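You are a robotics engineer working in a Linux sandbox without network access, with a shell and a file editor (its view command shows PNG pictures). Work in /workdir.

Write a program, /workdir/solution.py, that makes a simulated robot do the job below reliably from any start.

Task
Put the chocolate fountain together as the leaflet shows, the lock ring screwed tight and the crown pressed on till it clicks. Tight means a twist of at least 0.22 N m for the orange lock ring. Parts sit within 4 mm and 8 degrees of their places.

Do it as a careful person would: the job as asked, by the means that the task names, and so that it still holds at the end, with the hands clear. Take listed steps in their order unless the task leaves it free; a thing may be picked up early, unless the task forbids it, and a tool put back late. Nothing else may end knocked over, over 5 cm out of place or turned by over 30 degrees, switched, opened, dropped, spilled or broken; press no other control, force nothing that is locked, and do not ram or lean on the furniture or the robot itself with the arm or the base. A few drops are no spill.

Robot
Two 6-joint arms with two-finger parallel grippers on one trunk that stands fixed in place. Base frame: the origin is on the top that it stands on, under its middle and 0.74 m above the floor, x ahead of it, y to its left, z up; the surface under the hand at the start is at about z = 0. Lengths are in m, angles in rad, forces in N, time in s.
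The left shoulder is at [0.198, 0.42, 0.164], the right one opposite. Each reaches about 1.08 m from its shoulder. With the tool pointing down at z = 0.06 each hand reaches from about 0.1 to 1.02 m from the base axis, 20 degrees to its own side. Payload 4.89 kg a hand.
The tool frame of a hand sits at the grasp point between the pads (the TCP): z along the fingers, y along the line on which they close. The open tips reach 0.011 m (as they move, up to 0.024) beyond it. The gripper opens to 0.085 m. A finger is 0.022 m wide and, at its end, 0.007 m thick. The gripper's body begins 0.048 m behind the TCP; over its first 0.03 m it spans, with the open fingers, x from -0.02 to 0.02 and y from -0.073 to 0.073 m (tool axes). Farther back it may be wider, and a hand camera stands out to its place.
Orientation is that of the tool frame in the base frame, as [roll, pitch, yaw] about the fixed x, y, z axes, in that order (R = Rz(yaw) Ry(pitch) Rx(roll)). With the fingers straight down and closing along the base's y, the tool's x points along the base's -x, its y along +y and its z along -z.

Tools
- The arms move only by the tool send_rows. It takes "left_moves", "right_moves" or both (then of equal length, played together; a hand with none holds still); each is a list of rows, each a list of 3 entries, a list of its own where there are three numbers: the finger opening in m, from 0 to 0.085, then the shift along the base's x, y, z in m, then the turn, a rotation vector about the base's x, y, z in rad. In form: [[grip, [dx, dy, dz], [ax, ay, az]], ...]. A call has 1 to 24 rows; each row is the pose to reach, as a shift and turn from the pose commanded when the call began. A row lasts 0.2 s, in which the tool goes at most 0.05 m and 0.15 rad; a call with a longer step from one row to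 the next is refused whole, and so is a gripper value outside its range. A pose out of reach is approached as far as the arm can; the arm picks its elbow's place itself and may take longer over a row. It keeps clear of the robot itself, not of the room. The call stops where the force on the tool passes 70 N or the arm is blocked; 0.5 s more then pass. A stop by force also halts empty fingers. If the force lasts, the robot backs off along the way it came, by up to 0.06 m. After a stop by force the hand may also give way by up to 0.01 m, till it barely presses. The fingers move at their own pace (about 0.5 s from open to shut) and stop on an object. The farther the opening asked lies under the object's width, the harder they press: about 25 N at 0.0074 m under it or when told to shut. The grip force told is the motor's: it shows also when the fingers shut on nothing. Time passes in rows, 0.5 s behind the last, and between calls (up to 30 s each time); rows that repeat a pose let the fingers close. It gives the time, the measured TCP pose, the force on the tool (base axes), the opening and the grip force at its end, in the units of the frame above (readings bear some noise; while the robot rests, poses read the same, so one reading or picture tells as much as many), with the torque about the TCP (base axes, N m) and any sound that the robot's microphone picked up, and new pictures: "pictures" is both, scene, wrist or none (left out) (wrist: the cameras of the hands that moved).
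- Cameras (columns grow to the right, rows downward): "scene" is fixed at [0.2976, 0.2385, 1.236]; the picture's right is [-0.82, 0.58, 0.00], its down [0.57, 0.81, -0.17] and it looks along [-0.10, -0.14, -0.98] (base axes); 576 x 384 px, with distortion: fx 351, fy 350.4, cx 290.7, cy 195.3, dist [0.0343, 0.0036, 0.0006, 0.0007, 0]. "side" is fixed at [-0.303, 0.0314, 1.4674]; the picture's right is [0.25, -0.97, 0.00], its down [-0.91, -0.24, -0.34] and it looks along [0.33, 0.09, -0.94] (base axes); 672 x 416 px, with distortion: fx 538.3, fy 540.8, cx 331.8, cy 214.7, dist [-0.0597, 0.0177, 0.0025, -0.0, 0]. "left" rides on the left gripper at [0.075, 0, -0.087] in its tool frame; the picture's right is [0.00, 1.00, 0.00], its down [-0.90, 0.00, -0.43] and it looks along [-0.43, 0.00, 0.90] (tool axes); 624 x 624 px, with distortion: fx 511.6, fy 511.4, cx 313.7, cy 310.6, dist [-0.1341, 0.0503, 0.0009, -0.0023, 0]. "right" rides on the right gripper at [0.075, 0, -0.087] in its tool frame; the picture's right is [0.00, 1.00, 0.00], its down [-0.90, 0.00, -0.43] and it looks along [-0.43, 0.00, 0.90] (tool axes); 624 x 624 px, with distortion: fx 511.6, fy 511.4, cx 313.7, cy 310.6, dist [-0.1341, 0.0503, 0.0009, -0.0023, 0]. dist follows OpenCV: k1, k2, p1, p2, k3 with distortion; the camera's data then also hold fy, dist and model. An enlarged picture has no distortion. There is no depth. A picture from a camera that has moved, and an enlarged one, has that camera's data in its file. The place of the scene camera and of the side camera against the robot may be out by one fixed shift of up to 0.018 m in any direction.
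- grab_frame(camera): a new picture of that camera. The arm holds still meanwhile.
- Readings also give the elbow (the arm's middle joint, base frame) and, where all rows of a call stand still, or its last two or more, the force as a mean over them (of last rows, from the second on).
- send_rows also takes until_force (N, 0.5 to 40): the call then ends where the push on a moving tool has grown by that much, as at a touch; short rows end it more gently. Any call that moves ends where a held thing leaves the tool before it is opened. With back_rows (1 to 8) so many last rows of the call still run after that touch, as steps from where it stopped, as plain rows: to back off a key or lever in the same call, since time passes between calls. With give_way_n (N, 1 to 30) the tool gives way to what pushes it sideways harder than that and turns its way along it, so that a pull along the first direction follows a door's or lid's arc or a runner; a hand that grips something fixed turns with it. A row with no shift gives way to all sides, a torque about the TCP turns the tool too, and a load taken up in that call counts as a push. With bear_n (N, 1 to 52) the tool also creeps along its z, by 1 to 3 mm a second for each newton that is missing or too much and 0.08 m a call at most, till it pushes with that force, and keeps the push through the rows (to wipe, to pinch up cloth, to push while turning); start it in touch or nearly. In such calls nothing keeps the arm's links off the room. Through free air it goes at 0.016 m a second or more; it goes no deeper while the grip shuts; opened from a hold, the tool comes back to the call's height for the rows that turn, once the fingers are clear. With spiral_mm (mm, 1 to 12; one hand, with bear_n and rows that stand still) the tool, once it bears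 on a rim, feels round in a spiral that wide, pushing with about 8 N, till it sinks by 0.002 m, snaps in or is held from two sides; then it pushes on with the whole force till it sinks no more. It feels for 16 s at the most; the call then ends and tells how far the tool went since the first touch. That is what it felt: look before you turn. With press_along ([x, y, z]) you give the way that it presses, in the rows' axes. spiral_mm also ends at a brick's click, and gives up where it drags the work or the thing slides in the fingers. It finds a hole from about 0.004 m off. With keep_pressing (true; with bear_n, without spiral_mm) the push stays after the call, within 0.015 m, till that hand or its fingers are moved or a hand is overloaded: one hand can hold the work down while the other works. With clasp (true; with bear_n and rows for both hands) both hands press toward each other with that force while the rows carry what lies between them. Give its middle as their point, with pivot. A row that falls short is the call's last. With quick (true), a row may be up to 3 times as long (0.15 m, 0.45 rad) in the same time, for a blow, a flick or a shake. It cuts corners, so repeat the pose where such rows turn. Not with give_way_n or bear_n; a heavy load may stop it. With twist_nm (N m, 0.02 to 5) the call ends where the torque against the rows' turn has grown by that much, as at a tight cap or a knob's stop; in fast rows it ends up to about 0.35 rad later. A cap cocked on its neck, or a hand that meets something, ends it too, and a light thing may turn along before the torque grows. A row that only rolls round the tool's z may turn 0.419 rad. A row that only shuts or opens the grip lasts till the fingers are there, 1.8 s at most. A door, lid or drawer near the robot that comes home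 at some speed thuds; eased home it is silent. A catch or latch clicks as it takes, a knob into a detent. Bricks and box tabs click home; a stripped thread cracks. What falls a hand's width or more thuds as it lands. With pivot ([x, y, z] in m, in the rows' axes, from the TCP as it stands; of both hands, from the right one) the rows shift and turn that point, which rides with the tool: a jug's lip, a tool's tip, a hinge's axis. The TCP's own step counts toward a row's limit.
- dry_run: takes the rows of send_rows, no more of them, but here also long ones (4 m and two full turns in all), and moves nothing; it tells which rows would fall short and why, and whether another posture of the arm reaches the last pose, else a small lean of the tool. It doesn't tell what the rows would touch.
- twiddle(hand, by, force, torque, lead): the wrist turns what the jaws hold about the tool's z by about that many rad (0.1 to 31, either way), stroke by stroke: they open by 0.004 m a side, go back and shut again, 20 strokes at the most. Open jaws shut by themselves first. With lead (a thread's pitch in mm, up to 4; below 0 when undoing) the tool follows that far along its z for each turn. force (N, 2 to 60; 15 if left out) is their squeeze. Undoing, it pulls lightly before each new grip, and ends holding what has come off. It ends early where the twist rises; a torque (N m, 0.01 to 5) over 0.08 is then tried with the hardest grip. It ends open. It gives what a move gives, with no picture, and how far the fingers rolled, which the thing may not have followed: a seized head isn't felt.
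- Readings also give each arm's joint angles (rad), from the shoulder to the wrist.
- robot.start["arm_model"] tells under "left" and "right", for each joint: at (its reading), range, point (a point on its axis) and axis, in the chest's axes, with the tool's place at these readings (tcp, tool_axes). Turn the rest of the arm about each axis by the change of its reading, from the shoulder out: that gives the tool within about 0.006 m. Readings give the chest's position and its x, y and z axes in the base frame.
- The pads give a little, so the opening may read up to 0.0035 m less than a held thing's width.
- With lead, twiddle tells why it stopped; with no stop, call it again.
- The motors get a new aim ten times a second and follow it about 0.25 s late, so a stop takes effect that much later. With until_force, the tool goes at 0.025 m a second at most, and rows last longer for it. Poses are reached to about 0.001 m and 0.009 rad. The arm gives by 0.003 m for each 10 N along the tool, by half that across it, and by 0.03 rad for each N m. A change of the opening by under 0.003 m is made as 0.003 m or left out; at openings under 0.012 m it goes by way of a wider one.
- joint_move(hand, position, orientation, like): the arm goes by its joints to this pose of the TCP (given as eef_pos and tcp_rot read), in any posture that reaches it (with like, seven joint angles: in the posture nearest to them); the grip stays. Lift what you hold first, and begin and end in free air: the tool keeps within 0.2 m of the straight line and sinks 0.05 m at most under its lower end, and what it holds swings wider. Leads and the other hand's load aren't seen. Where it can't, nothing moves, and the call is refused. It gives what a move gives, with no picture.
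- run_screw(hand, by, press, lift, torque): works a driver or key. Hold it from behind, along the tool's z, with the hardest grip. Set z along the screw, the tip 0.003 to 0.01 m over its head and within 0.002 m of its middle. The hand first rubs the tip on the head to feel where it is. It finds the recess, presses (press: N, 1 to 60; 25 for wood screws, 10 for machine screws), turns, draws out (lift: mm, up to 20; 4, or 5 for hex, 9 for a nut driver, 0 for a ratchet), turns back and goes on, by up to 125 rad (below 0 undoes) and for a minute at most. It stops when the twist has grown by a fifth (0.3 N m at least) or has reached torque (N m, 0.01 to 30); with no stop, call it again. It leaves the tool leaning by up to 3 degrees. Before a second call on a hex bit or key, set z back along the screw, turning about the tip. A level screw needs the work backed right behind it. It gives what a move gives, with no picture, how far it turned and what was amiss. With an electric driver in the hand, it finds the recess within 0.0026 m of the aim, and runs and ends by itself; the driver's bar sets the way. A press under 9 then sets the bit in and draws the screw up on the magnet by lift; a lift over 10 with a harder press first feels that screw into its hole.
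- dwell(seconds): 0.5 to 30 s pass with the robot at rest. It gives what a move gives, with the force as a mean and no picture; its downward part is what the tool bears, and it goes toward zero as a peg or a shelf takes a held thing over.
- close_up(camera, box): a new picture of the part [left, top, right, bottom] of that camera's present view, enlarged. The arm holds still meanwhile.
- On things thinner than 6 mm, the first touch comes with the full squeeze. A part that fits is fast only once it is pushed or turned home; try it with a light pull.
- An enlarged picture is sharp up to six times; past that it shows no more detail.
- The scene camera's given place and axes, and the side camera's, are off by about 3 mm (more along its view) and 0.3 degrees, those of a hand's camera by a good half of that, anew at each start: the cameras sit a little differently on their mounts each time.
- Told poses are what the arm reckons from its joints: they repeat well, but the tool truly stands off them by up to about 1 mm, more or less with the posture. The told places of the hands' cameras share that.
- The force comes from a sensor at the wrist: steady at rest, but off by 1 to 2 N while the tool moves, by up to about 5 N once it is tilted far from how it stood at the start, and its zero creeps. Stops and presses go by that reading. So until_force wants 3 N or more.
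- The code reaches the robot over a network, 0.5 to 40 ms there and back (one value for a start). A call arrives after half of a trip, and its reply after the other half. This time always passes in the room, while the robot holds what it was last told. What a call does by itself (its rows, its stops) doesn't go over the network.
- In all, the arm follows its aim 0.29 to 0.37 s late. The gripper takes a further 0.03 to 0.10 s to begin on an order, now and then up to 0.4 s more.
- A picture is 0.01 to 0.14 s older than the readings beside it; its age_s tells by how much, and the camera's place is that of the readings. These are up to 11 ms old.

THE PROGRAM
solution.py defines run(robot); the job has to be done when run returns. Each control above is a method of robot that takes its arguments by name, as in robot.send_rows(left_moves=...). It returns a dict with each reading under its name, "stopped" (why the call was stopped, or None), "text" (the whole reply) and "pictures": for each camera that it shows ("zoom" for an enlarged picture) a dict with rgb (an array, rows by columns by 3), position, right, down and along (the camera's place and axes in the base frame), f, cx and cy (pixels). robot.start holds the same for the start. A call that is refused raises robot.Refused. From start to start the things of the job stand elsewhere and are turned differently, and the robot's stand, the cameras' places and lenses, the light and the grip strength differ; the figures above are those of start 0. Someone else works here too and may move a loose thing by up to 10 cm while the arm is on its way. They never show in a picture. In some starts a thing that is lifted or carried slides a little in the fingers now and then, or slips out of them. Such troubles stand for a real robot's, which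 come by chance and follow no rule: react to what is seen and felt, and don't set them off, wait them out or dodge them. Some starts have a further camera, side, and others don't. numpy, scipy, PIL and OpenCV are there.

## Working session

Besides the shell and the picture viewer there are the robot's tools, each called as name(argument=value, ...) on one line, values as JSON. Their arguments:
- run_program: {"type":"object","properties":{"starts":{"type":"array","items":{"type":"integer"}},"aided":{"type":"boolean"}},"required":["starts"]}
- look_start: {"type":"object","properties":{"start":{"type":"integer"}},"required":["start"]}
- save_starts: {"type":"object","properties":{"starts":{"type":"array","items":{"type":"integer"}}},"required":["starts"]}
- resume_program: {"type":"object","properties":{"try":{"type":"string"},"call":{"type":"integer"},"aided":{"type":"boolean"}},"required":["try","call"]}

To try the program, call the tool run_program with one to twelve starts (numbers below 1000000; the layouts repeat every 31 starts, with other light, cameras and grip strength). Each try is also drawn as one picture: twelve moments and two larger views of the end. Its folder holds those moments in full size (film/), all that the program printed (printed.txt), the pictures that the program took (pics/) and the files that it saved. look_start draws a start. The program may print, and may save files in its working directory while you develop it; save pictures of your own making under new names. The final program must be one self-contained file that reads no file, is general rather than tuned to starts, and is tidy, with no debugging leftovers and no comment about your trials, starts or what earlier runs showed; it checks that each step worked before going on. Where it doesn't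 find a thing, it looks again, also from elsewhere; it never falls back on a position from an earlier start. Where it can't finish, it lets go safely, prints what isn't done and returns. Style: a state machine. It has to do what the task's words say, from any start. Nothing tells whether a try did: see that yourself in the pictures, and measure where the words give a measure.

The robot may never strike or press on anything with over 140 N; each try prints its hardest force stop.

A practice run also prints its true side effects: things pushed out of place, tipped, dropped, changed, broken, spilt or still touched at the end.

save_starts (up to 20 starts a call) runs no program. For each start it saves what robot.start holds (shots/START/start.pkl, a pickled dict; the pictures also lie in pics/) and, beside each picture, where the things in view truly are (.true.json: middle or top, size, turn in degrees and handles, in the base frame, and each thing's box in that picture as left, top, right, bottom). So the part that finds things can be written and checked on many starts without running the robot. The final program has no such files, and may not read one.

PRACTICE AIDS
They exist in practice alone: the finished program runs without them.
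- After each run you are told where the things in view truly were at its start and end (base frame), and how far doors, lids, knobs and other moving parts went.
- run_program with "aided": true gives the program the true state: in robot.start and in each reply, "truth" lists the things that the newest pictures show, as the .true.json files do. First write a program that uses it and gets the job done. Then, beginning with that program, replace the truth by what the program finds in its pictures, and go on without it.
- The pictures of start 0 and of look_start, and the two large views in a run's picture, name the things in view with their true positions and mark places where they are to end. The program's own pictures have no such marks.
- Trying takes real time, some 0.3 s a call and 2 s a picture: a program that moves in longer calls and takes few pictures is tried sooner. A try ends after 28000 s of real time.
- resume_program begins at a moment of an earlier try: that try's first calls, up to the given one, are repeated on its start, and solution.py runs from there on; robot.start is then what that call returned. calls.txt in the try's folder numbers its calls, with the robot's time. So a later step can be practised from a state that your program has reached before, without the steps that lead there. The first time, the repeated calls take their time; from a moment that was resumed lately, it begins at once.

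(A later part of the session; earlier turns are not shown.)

run_program(starts=[401,382,372,373,374,375,376,377,378,379,381,385])

```text
start 401: the program ran to its end; ended at 780 s after 262 calls; force stops 0; side effects: none; picture: runs/028_start401/film.png
truly, at the start (base frame, m): fountain base middle [0.074, 0.172, 0.046], turned 99.0 degrees; fountain basin middle [0.33, 0.457, 0.016], turned 70.0 degrees; white auger middle [0.41, -0.114, 0.082], turned -76.0 degrees; fountain column middle [0.344, 0.062, 0.071], turned 128.0 degrees; large tier middle [0.176, -0.054, 0.018], turned 50.0 degrees; medium tier middle [0.362, -0.259, 0.017], turned 176.0 degrees; small tier middle [0.185, -0.296, 0.015], turned -132.0 degrees; orange lock ring middle [0.149, 0.511, 0.007], turned -171.0 degrees; purple crown middle [0.453, 0.25, 0.012], turned 168.0 degrees; leaflet middle [0.647, 0.204, 0.133], turned -94.0 degrees; drying block middle [0.401, -0.079, 0.015], turned -76.0 degrees; milk pan middle [0.63, -0.41, 0.049], turned -90.0 degrees
truly, at the end (base frame, m): fountain base middle [0.074, 0.171, 0.046], turned 94.0 degrees; fountain basin middle [0.074, 0.171, 0.071], turned -54.0 degrees; white auger middle [0.074, 0.171, 0.134], turned -34.0 degrees; fountain column middle [0.074, 0.171, 0.143], turned 158.0 degrees; large tier middle [0.075, 0.171, 0.121], turned 49.0 degrees; medium tier middle [0.074, 0.171, 0.154], turned -162.0 degrees; small tier middle [0.074, 0.171, 0.184], turned 127.0 degrees; orange lock ring middle [0.074, 0.171, 0.084], turned 71.0 degrees; purple crown middle [0.074, 0.171, 0.216], turned -163.0 degrees
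basin: the right arm finds no way
basin: fitted, +0.7 mm and 0.0 degrees off its seat
lock ring: fitted, +0.3 mm and 0.1 degrees off its seat
auger: fitted, +0.3 mm and 0.2 degrees off its seat
column: fitted, +0.9 mm and 0.3 degrees off its seat
large tier: fitted, +0.6 mm and 0.8 degrees off its seat
medium tier: the right arm was stopped: stopped in row 5 (right hand): the held thing left the tool; the commanded pose is now the measured one
medium tier: the right arm was stopped: stopped in row 5 (right hand): the held thing left the tool; the commanded pose is now the measured one
medium tier: the right arm was stopped: stopped in row 19 (right hand): the held thing left the tool; the commanded pose is now the measured one
medium tier: fitted, +0.9 mm and 1.1 degrees off its seat
small tier: fitted, +1.0 mm and 1.0 degrees off its seat
crown: fitted, +0.1 mm and 0.2 degrees off its seat
The fountain is put together.

start 382: the program ran to its end; ended at 579 s after 206 calls; force stops 0; side effects: none; picture: runs/028_start382/film.png
truly, at the start (base frame, m): fountain base middle [0.234, 0.23, 0.046], turned 83.0 degrees; fountain basin middle [0.403, 0.582, 0.016], turned -167.0 degrees; white auger middle [0.413, -0.029, 0.082], turned -114.0 degrees; fountain column middle [0.307, 0.387, 0.071], turned -100.0 degrees; large tier middle [0.282, 0.02, 0.018], turned 3.0 degrees; medium tier middle [0.411, -0.186, 0.017], turned -129.0 degrees; small tier middle [0.22, -0.211, 0.015], turned -159.0 degrees; orange lock ring middle [0.231, 0.608, 0.007], turned 116.0 degrees; purple crown middle [0.426, 0.266, 0.012], turned -32.0 degrees; leaflet middle [0.629, 0.126, 0.133], turned -87.0 degrees; drying block middle [0.427, 0.004, 0.015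], turned -114.0 degrees; milk pan middle [0.68, -0.31, 0.049], turned -90.0 degrees
truly, at the end (base frame, m): fountain base middle [0.233, 0.231, 0.046], turned 80.0 degrees; fountain basin middle [0.233, 0.231, 0.071], turned 130.0 degrees; white auger middle [0.232, 0.23, 0.134], turned -84.0 degrees; fountain column middle [0.233, 0.23, 0.143], turned -145.0 degrees; large tier middle [0.233, 0.23, 0.121], turned 19.0 degrees; medium tier middle [0.233, 0.23, 0.154], turned -98.0 degrees; small tier middle [0.233, 0.23, 0.184], turned -114.0 degrees; orange lock ring middle [0.233, 0.231, 0.084], turned 2.0 degrees; purple crown middle [0.233, 0.23, 0.216], turned -18.0 degrees
basin: fitted, +0.1 mm and 0.1 degrees off its seat
lock ring: fitted, -0.4 mm and 0.8 degrees off its seat
auger: fitted, +1.7 mm and 0.8 degrees off its seat
column: fitted, +0.2 mm and 0.1 degrees off its seat
large tier: fitted, +0.6 mm and 0.3 degrees off its seat
medium tier: fitted, +0.6 mm and 0.7 degrees off its seat
small tier: fitted, +0.7 mm and 0.3 degrees off its seat
crown: fitted, +0.0 mm and 0.1 degrees off its seat
The fountain is put together.

start 372: the program ran to its end; ended at 535 s after 190 calls; force stops 0; side effects: none; picture: runs/028_start372/film.png
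truly, at the start (base frame, m): fountain base middle [0.235, 0.164, 0.046], turned -180.0 degrees; fountain basin middle [0.268, 0.378, 0.016], turned 175.0 degrees; white auger middle [0.413, 0.008, 0.082], turned -92.0 degrees; fountain column middle [0.028, -0.128, 0.071], turned -30.0 degrees; large tier middle [0.229, -0.026, 0.018], turned -128.0 degrees; medium tier middle [0.409, -0.196, 0.017], turned 70.0 degrees; small tier middle [0.137, -0.248, 0.015], turned 88.0 degrees; orange lock ring middle [0.087, 0.572, 0.007], turned 134.0 degrees; purple crown middle [0.339, 0.544, 0.012], turned -138.0 degrees; leaflet middle [0.636, 0.15, 0.133], turned -86.0 degrees; drying block middle [0.415, 0.044, 0.015], turned -92.0 degrees; milk pan middle [0.63, -0.41, 0.049], turned -90.0 degrees
truly, at the end (base frame, m): fountain base middle [0.235, 0.164, 0.046], turned 175.0 degrees; fountain basin middle [0.234, 0.164, 0.071], turned 126.0 degrees; white auger middle [0.235, 0.164, 0.134], turned -93.0 degrees; fountain column middle [0.235, 0.164, 0.143], turned 29.0 degrees; large tier middle [0.235, 0.164, 0.121], turned -113.0 degrees; medium tier middle [0.235, 0.164, 0.155], turned 85.0 degrees; small tier middle [0.235, 0.164, 0.184], turned -2.0 degrees; orange lock ring middle [0.235, 0.164, 0.084], turned -14.0 degrees; purple crown middle [0.235, 0.164, 0.216], turned 148.0 degrees; milk pan middle [0.63, -0.41, 0.049], turned -90.0 degrees
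basin: fitted, -0.2 mm and 0.0 degrees off its seat
lock ring: fitted, -0.2 mm and 0.6 degrees off its seat
auger: fitted, +2.4 mm and 0.2 degrees off its seat
column: fitted, +1.2 mm and 0.3 degrees off its seat
large tier: fitted, +0.4 mm and 0.6 degrees off its seat
medium tier: fitted, +0.6 mm and 0.4 degrees off its seat
small tier: fitted, +1.4 mm and 0.6 degrees off its seat
crown: fitted, +0.5 mm and 0.3 degrees off its seat
The fountain is put together.

start 373: the program ran to its end; ended at 582 s after 205 calls; force stops 0; side effects: none; picture: runs/028_start373/film.png
truly, at the start (base frame, m): fountain base middle [0.238, 0.095, 0.046], turned 60.0 degrees; fountain basin middle [0.344, 0.343, 0.016], turned 153.0 degrees; white auger middle [0.479, -0.062, 0.082], turned -86.0 degrees; fountain column middle [0.259, -0.238, 0.071], turned 139.0 degrees; large tier middle [0.213, -0.122, 0.018], turned -91.0 degrees; medium tier middle [0.365, -0.346, 0.017], turned 174.0 degrees; small tier middle [0.062, -0.275, 0.015], turned -16.0 degrees; orange lock ring middle [0.198, 0.55, 0.007], turned 44.0 degrees; purple crown middle [0.078, 0.235, 0.012], turned 20.0 degrees; leaflet middle [0.643, 0.143, 0.133], turned -95.0 degrees; milk pan middle [0.63, -0.46, 0.049], turned -90.0 degrees; drying block middle [0.476, -0.026, 0.015], turned -86.0 degrees
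truly, at the end (base frame, m): fountain base middle [0.237, 0.096, 0.046], turned 56.0 degrees; fountain basin middle [0.237, 0.097, 0.071], turned 104.0 degrees; white auger middle [0.236, 0.097, 0.134], turned -89.0 degrees; fountain column middle [0.236, 0.097, 0.143], turned -177.0 degrees; large tier middle [0.236, 0.097, 0.121], turned -102.0 degrees; medium tier middle [0.237, 0.097, 0.155], turned -101.0 degrees; small tier middle [0.236, 0.097, 0.184], turned -42.0 degrees; orange lock ring middle [0.237, 0.096, 0.084], turned -91.0 degrees; purple crown middle [0.236, 0.097, 0.216], turned 27.0 degrees
basin: fitted, +0.5 mm and 0.2 degrees off its seat
lock ring: fitted, +0.1 mm and 0.7 degrees off its seat
auger: fitted, +1.1 mm and 5.4 degrees off its seat
column: fitted, +0.4 mm and 0.2 degrees off its seat
large tier: fitted, +0.6 mm and 0.3 degrees off its seat
medium tier: the right arm was stopped: stopped in row 12 (right hand): the held thing left the tool; the commanded pose is now the measured one
medium tier: fitted, +0.7 mm and 0.3 degrees off its seat
small tier: fitted, +0.4 mm and 0.4 degrees off its seat
crown: fitted, +0.4 mm and 0.2 degrees off its seat
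The fountain is put together.

start 374: the program ran to its end; ended at 673 s after 220 calls; force stops 0; side effects: none; picture: runs/028_start374/film.png
truly, at the start (base frame, m): fountain base middle [0.283, 0.055, 0.046], turned -95.0 degrees; fountain basin middle [0.053, 0.217, 0.016], turned 127.0 degrees; white auger middle [0.388, -0.153, 0.082], turned -98.0 degrees; fountain column middle [0.399, 0.235, 0.071], turned 121.0 degrees; large tier middle [0.233, -0.141, 0.018], turned -94.0 degrees; medium tier middle [0.458, -0.318, 0.017], turned -31.0 degrees; small tier middle [0.253, -0.344, 0.015], turned 18.0 degrees; orange lock ring middle [0.327, 0.351, 0.007], turned -168.0 degrees; purple crown middle [0.389, 0.548, 0.012], turned 147.0 degrees; leaflet middle [0.588, 0.14, 0.133], turned -79.0 degrees; drying block middle [0.393, -0.118, 0.015], turned -98.0 degrees; milk pan middle [0.63, -0.46, 0.049], turned -90.0 degrees
truly, at the end (base frame, m): fountain base middle [0.282, 0.056, 0.046], turned -97.0 degrees; fountain basin middle [0.283, 0.055, 0.071], turned 139.0 degrees; white auger middle [0.283, 0.056, 0.134], turned -84.0 degrees; fountain column middle [0.283, 0.056, 0.143], turned 90.0 degrees; large tier middle [0.283, 0.056, 0.121], turned -79.0 degrees; medium tier middle [0.283, 0.056, 0.154], turned -16.0 degrees; small tier middle [0.283, 0.056, 0.184], turned 78.0 degrees; orange lock ring middle [0.282, 0.056, 0.084], turned 123.0 degrees; purple crown middle [0.283, 0.056, 0.216], turned 59.0 degrees
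basin: can't find the column
basin: fitted, +0.6 mm and 0.1 degrees off its seat
lock ring: fitted, -0.6 mm and 0.6 degrees off its seat
auger: fitted, +1.5 mm and 0.9 degrees off its seat
column: fitted, -0.1 mm and 0.3 degrees off its seat
large tier: fitted, +1.3 mm and 0.7 degrees off its seat
medium tier: fitted, +1.2 mm and 0.8 degrees off its seat
small tier: fitted, +1.3 mm and 0.5 degrees off its seat
crown: fitted, +0.2 mm and 0.1 degrees off its seat
The fountain is put together.

start 375: the program ran to its end; ended at 578 s after 201 calls; force stops 0; side effects: none; picture: runs/028_start375/film.png
truly, at the start (base frame, m): fountain base middle [0.314, -0.042, 0.046], turned -52.0 degrees; fountain basin middle [0.111, 0.209, 0.016], turned 57.0 degrees; white auger middle [0.439, -0.349, 0.082], turned -95.0 degrees; fountain column middle [0.11, -0.187, 0.071], turned 61.0 degrees; large tier middle [0.303, -0.285, 0.018], turned -170.0 degrees; medium tier middle [0.409, -0.497, 0.017], turned 110.0 degrees; small tier middle [0.224, -0.477, 0.015], turned -60.0 degrees; orange lock ring middle [0.415, 0.243, 0.007], turned -85.0 degrees; purple crown middle [0.465, -0.069, 0.012], turned 6.0 degrees; milk pan middle [0.68, -0.61, 0.049], turned -90.0 degrees; drying block middle [0.443, -0.314, 0.015], turned -95.0 degrees; leaflet middle [0.665, -0.021, 0.133], turned -82.0 degrees
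truly, at the end (base frame, m): fountain base middle [0.314, -0.042, 0.046], turned -56.0 degrees; fountain basin middle [0.314, -0.042, 0.071], turned 69.0 degrees; white auger middle [0.313, -0.042, 0.134], turned -81.0 degrees; fountain column middle [0.313, -0.042, 0.143], turned 57.0 degrees; large tier middle [0.313, -0.042, 0.121], turned -141.0 degrees; medium tier middle [0.313, -0.042, 0.155], turned -176.0 degrees; small tier middle [0.313, -0.042, 0.184], turned 31.0 degrees; orange lock ring middle [0.314, -0.042, 0.084], turned -142.0 degrees; purple crown middle [0.313, -0.042, 0.216], turned 21.0 degrees
basin: it is not where it was
basin: fitted, +0.9 mm and 0.0 degrees off its seat
lock ring: fitted, -0.2 mm and 0.4 degrees off its seat
auger: fitted, -0.3 mm and 0.2 degrees off its seat
column: fitted, +0.1 mm and 0.2 degrees off its seat
large tier: fitted, -0.1 mm and 1.1 degrees off its seat
medium tier: fitted, +0.0 mm and 0.6 degrees off its seat
small tier: fitted, +0.2 mm and 0.8 degrees off its seat
crown: fitted, -0.3 mm and 0.3 degrees off its seat
The fountain is put together.

start 376: the program ran to its end; ended at 536 s after 189 calls; force stops 0; side effects: none; picture: runs/028_start376/film.png
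truly, at the start (base frame, m): fountain base middle [0.284, 0.05, 0.046], turned -56.0 degrees; fountain basin middle [0.288, 0.27, 0.016], turned -174.0 degrees; white auger middle [0.414, -0.245, 0.082], turned -83.0 degrees; fountain column middle [0.463, -0.337, 0.071], turned 141.0 degrees; large tier middle [0.273, -0.225, 0.018], turned 101.0 degrees; medium tier middle [0.362, -0.46, 0.017], turned 128.0 degrees; small tier middle [0.06, -0.205, 0.015], turned 125.0 degrees; orange lock ring middle [0.074, 0.2, 0.007], turned 36.0 degrees; purple crown middle [0.489, 0.231, 0.012], turned 29.0 degrees; leaflet middle [0.587, -0.066, 0.133], turned -83.0 degrees; drying block middle [0.41, -0.209, 0.015], turned -83.0 degrees; milk pan middle [0.63, -0.56, 0.049], turned -90.0 degrees
truly, at the end (base frame, m): fountain base middle [0.283, 0.051, 0.046], turned -61.0 degrees; fountain basin middle [0.284, 0.051, 0.071], turned 136.0 degrees; white auger middle [0.283, 0.051, 0.134], turned -68.0 degrees; fountain column middle [0.283, 0.051, 0.143], turned 156.0 degrees; large tier middle [0.283, 0.051, 0.121], turned 131.0 degrees; medium tier middle [0.283, 0.051, 0.154], turned -157.0 degrees; small tier middle [0.283, 0.051, 0.184], turned 125.0 degrees; orange lock ring middle [0.283, 0.051, 0.084], turned 23.0 degrees; purple crown middle [0.283, 0.051, 0.216], turned 0.0 degrees; milk pan middle [0.63, -0.56, 0.049], turned -90.0 degrees
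basin: fitted, +0.3 mm and 0.2 degrees off its seat
lock ring: fitted, -0.5 mm and 0.4 degrees off its seat
auger: fitted, +2.2 mm and 4.0 degrees off its seat
column: fitted, +0.4 mm and 0.3 degrees off its seat
large tier: fitted, +1.3 mm and 0.3 degrees off its seat
medium tier: fitted, +1.2 mm and 0.4 degrees off its seat
small tier: fitted, +1.7 mm and 0.4 degrees off its seat
crown: fitted, +0.6 mm and 0.3 degrees off its seat
The fountain is put together.

start 377: the program ran to its end; ended at 575 s after 198 calls; force stops 0; side effects: none; picture: runs/028_start377/film.png
truly, at the start (base frame, m): fountain base middle [0.203, -0.004, 0.046], turned -69.0 degrees; fountain basin middle [0.125, 0.221, 0.016], turned -20.0 degrees; white auger middle [0.448, -0.246, 0.082], turned -98.0 degrees; fountain column middle [0.435, -0.005, 0.071], turned 178.0 degrees; large tier middle [0.28, -0.188, 0.018], turned 1.0 degrees; medium tier middle [0.41, -0.369, 0.017], turned 136.0 degrees; small tier middle [0.228, -0.404, 0.015], turned -175.0 degrees; orange lock ring middle [0.446, 0.278, 0.007], turned -11.0 degrees; purple crown middle [0.438, 0.074, 0.012], turned 86.0 degrees; leaflet middle [0.638, -0.086, 0.133], turned -88.0 degrees; milk pan middle [0.63, -0.56, 0.049], turned -90.0 degrees; drying block middle [0.453, -0.21, 0.015], turned -98.0 degrees
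truly, at the end (base frame, m): fountain base middle [0.202, -0.003, 0.046], turned -76.0 degrees; fountain basin middle [0.202, -0.002, 0.071], turned -45.0 degrees; white auger middle [0.202, -0.003, 0.134], turned -98.0 degrees; fountain column middle [0.203, -0.003, 0.143], turned 163.0 degrees; large tier middle [0.203, -0.003, 0.121], turned 51.0 degrees; medium tier middle [0.202, -0.003, 0.154], turned -153.0 degrees; small tier middle [0.202, -0.003, 0.184], turned -85.0 degrees; orange lock ring middle [0.202, -0.003, 0.084], turned -71.0 degrees; purple crown middle [0.203, -0.003, 0.216], turned 102.0 degrees; milk pan middle [0.63, -0.56, 0.049], turned -90.0 degrees
basin: fitted, -0.8 mm and 0.1 degrees off its seat
lock ring: fitted, -0.5 mm and 0.7 degrees off its seat
auger: fitted, -0.3 mm and 0.3 degrees off its seat
column: fitted, -0.0 mm and 0.1 degrees off its seat
large tier: it is not where it was
large tier: fitted, +0.8 mm and 0.7 degrees off its seat
medium tier: fitted, +0.9 mm and 0.3 degrees off its seat
small tier: fitted, +0.9 mm and 0.4 degrees off its seat
crown: fitted, +1.1 mm and 0.4 degrees off its seat
The fountain is put together.

start 378: the program ran to its end; ended at 572 s after 200 calls; force stops 0; side effects: none; picture: runs/028_start378/film.png
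truly, at the start (base frame, m): fountain base middle [0.355, 0.194, 0.046], turned -103.0 degrees; fountain basin middle [0.356, 0.502, 0.016], turned -137.0 degrees; white auger middle [0.465, -0.087, 0.082], turned -106.0 degrees; fountain column middle [0.489, -0.196, 0.071], turned -129.0 degrees; large tier middle [0.252, -0.013, 0.018], turned -62.0 degrees; medium tier middle [0.368, -0.231, 0.017], turned 168.0 degrees; small tier middle [0.126, -0.228, 0.015], turned -8.0 degrees; orange lock ring middle [0.129, 0.248, 0.007], turned 166.0 degrees; purple crown middle [0.491, 0.339, 0.012], turned -6.0 degrees; leaflet middle [0.657, 0.029, 0.133], turned -96.0 degrees; drying block middle [0.475, -0.053, 0.015], turned -106.0 degrees; milk pan middle [0.68, -0.41, 0.049], turned -90.0 degrees
truly, at the end (base frame, m): fountain base middle [0.354, 0.194, 0.046], turned -109.0 degrees; fountain basin middle [0.354, 0.194, 0.071], turned 157.0 degrees; white auger middle [0.354, 0.194, 0.134], turned -77.0 degrees; fountain column middle [0.354, 0.194, 0.143], turned -99.0 degrees; large tier middle [0.354, 0.194, 0.121], turned -32.0 degrees; medium tier middle [0.354, 0.195, 0.154], turned -147.0 degrees; small tier middle [0.354, 0.195, 0.184], turned 7.0 degrees; orange lock ring middle [0.354, 0.194, 0.084], turned 165.0 degrees; purple crown middle [0.354, 0.194, 0.216], turned -15.0 degrees
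basin: fitted, +0.0 mm and 0.2 degrees off its seat
lock ring: fitted, -0.3 mm and 0.8 degrees off its seat
auger: fitted, +0.6 mm and 6.1 degrees off its seat
column: fitted, -0.0 mm and 0.1 degrees off its seat
large tier: fitted, +0.3 mm and 0.6 degrees off its seat
medium tier: fitted, +0.2 mm and 0.2 degrees off its seat
small tier: fitted, +0.5 mm and 0.6 degrees off its seat
crown: it is not where it was
crown: fitted, +0.2 mm and 0.1 degrees off its seat
The fountain is put together.

start 379: the program ran to its end; ended at 556 s after 190 calls; force stops 0; side effects: none; picture: runs/028_start379/film.png
truly, at the start (base frame, m): fountain base middle [0.282, -0.031, 0.046], turned -96.0 degrees; fountain basin middle [0.233, 0.219, 0.016], turned -149.0 degrees; white auger middle [0.446, -0.267, 0.082], turned -91.0 degrees; fountain column middle [0.416, 0.068, 0.071], turned -81.0 degrees; large tier middle [0.228, -0.209, 0.018], turned -82.0 degrees; medium tier middle [0.383, -0.429, 0.017], turned -168.0 degrees; small tier middle [0.188, -0.358, 0.015], turned -40.0 degrees; orange lock ring middle [0.243, 0.428, 0.007], turned 78.0 degrees; purple crown middle [0.433, 0.349, 0.012], turned -105.0 degrees; milk pan middle [0.63, -0.56, 0.049], turned -90.0 degrees; leaflet middle [0.616, 0.008, 0.133], turned -89.0 degrees; drying block middle [0.446, -0.231, 0.015], turned -91.0 degrees
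truly, at the end (base frame, m): fountain base middle [0.282, -0.029, 0.046], turned -101.0 degrees; fountain basin middle [0.282, -0.03, 0.071], turned 177.0 degrees; white auger middle [0.282, -0.029, 0.134], turned -91.0 degrees; fountain column middle [0.281, -0.03, 0.143], turned -96.0 degrees; large tier middle [0.281, -0.03, 0.121], turned -67.0 degrees; medium tier middle [0.281, -0.03, 0.154], turned -93.0 degrees; small tier middle [0.281, -0.03, 0.184], turned 6.0 degrees; orange lock ring middle [0.282, -0.029, 0.084], turned -8.0 degrees; purple crown middle [0.281, -0.03, 0.216], turned -165.0 degrees; milk pan middle [0.63, -0.56, 0.049], turned -90.0 degrees
basin: fitted, +0.5 mm and 0.2 degrees off its seat
lock ring: fitted, -0.4 mm and 0.4 degrees off its seat
auger: fitted, +0.6 mm and 5.1 degrees off its seat
column: fitted, +0.3 mm and 0.3 degrees off its seat
large tier: fitted, +0.6 mm and 0.8 degrees off its seat
medium tier: fitted, +0.8 mm and 0.7 degrees off its seat
small tier: fitted, +0.7 mm and 0.7 degrees off its seat
crown: fitted, +0.4 mm and 0.6 degrees off its seat
The fountain is put together.

start 381: the program ran to its end; ended at 603 s after 209 calls; force stops 0; side effects: none; picture: runs/028_start381/film.png
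truly, at the start (base frame, m): fountain base middle [0.326, 0.129, 0.046], turned 153.0 degrees; fountain basin middle [0.266, 0.401, 0.016], turned -147.0 degrees; white auger middle [0.472, -0.126, 0.082], turned -107.0 degrees; fountain column middle [0.483, 0.281, 0.071], turned 44.0 degrees; large tier middle [0.331, -0.075, 0.018], turned -114.0 degrees; medium tier middle [0.43, -0.283, 0.017], turned 124.0 degrees; small tier middle [0.151, -0.191, 0.015], turned 63.0 degrees; orange lock ring middle [0.516, 0.447, 0.007], turned -50.0 degrees; purple crown middle [0.498, 0.081, 0.012], turned 60.0 degrees; leaflet middle [0.676, 0.239, 0.133], turned -88.0 degrees; drying block middle [0.483, -0.092, 0.015], turned -107.0 degrees; milk pan middle [0.68, -0.41, 0.049], turned -90.0 degrees
truly, at the end (base frame, m): fountain base middle [0.325, 0.13, 0.046], turned 145.0 degrees; fountain basin middle [0.325, 0.13, 0.071], turned 160.0 degrees; white auger middle [0.325, 0.13, 0.134], turned -102.0 degrees; fountain column middle [0.325, 0.13, 0.143], turned 14.0 degrees; large tier middle [0.325, 0.13, 0.121], turned -99.0 degrees; medium tier middle [0.325, 0.13, 0.154], turned 154.0 degrees; small tier middle [0.325, 0.13, 0.184], turned 78.0 degrees; orange lock ring middle [0.325, 0.13, 0.084], turned -102.0 degrees; purple crown middle [0.325, 0.13, 0.216], turned 75.0 degrees
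basin: the fingers met something on their way down
basin: it is not where it was
basin: fitted, +0.4 mm and 0.1 degrees off its seat
lock ring: fitted, -0.2 mm and 0.7 degrees off its seat
auger: fitted, -0.3 mm and 0.2 degrees off its seat
column: fitted, +0.2 mm and 0.1 degrees off its seat
large tier: fitted, +0.5 mm and 0.9 degrees off its seat
medium tier: fitted, +1.0 mm and 0.7 degrees off its seat
small tier: fitted, +0.4 mm and 0.4 degrees off its seat
crown: fitted, +0.7 mm and 0.1 degrees off its seat
The fountain is put together.

start 385: the program ran to its end; ended at 576 s after 203 calls; force stops 0; side effects: none; picture: runs/028_start385/film.png
truly, at the start (base frame, m): fountain base middle [0.3, 0.128, 0.046], turned 105.0 degrees; fountain basin middle [0.264, 0.531, 0.016], turned -9.0 degrees; white auger middle [0.54, 0.023, 0.082], turned -53.0 degrees; fountain column middle [0.279, 0.306, 0.071], turned -85.0 degrees; large tier middle [0.229, -0.103, 0.018], turned 96.0 degrees; medium tier middle [0.494, -0.271, 0.017], turned -127.0 degrees; small tier middle [0.144, -0.264, 0.015], turned 99.0 degrees; orange lock ring middle [0.122, 0.259, 0.007], turned 116.0 degrees; purple crown middle [0.474, 0.203, 0.012], turned 154.0 degrees; leaflet middle [0.698, 0.025, 0.133], turned -90.0 degrees; drying block middle [0.519, 0.052, 0.015], turned -53.0 degrees; milk pan middle [0.68, -0.41, 0.049], turned -90.0 degrees
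truly, at the end (base frame, m): fountain base middle [0.299, 0.129, 0.046], turned 97.0 degrees; fountain basin middle [0.299, 0.13, 0.071], turned -92.0 degrees; white auger middle [0.299, 0.129, 0.134], turned -53.0 degrees; fountain column middle [0.299, 0.129, 0.143], turned -114.0 degrees; large tier middle [0.299, 0.129, 0.121], turned 111.0 degrees; medium tier middle [0.299, 0.129, 0.154], turned -112.0 degrees; small tier middle [0.299, 0.129, 0.184], turned 113.0 degrees; orange lock ring middle [0.299, 0.129, 0.084], turned 101.0 degrees; purple crown middle [0.299, 0.129, 0.216], turned 170.0 degrees
basin: fitted, -0.8 mm and 0.2 degrees off its seat
lock ring: fitted, -1.3 mm and 0.6 degrees off its seat
auger: fitted, -0.3 mm and 0.5 degrees off its seat
column: fitted, -0.4 mm and 0.1 degrees off its seat
large tier: fitted, -0.3 mm and 0.8 degrees off its seat
medium tier: fitted, -0.2 mm and 0.3 degrees off its seat
small tier: fitted, +0.7 mm and 0.6 degrees off its seat
crown: it is not where it was
crown: fitted, +0.6 mm and 0.2 degrees off its seat
The fountain is put together.
```

```bash
cd /workdir && ls && wc -l src/*.py && cat build.sh && ls runs | tail -30
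```

```text
__pycache__
allT.pkl
build.sh
data
det.pkl
dev.py
dev_drop.py
dev_fault.py
dev_flag.py
dev_log.py
dev_noise.py
dev_probe.py
dev_probe2.py
dev_survey.py
dev_views.py
ed.py
edges.py
ex1.py
ex2.py
ex3.py
ex4.py
ex5.py
ex6.py
fake.py
kin0.py
l2.sh
lay0.png
lay1.png
layouts.py
lg.sh
m.png
m2.png
meas.py
mont.py
pics
plan_m.txt
pr.sh
runs
shots
show.py
show_truth.py
snap
solution.py
src
start0
stats.py
t_aug.py
t_aug2.py
t_aug3.py
t_bundle.py
t_c.py
t_d.py
t_det.py
t_detplot.py
t_fake.py
t_false.py
t_fit.py
t_g.py
t_hold.py
t_house.py
t_leaf.py
t_lean.py
t_loc.py
t_m2.py
t_mast.py
t_plan.py
t_prof.py
t_reach.py
t_self.py
t_surv.py
xlib.py
   131 src/00_head.py
   208 src/10_parts.py
   277 src/15_vision.py
   141 src/20_robot_model.py
   154 src/30_room.py
   213 src/40_arm.py
   241 src/50_table.py
   113 src/55_search.py
   269 src/60_grips.py
   116 src/70_measure.py
   353 src/80_assembly.py
  2216 total
#!/bin/bash
# build.sh [extra files...] : src/*.py + extras -> solution.py
cd /workdir; cat src/*.py "$@" > solution.py; python3 -m pyflakes solution.py 2>/dev/null; python3 -c "import ast;ast.parse(open('solution.py').read())"; wc -l solution.py
026_start2
026_start3
026_start4
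026_start5
026_start7
026_start9
027_start320
027_start322
027_start324
027_start328
027_start329
027_start330
027_start331
027_start332
027_start333
027_start335
027_start338
027_start339
028_start372
028_start373
028_start374
028_start375
028_start376
028_start377
028_start378
028_start379
028_start381
028_start382
028_start385
028_start401
```

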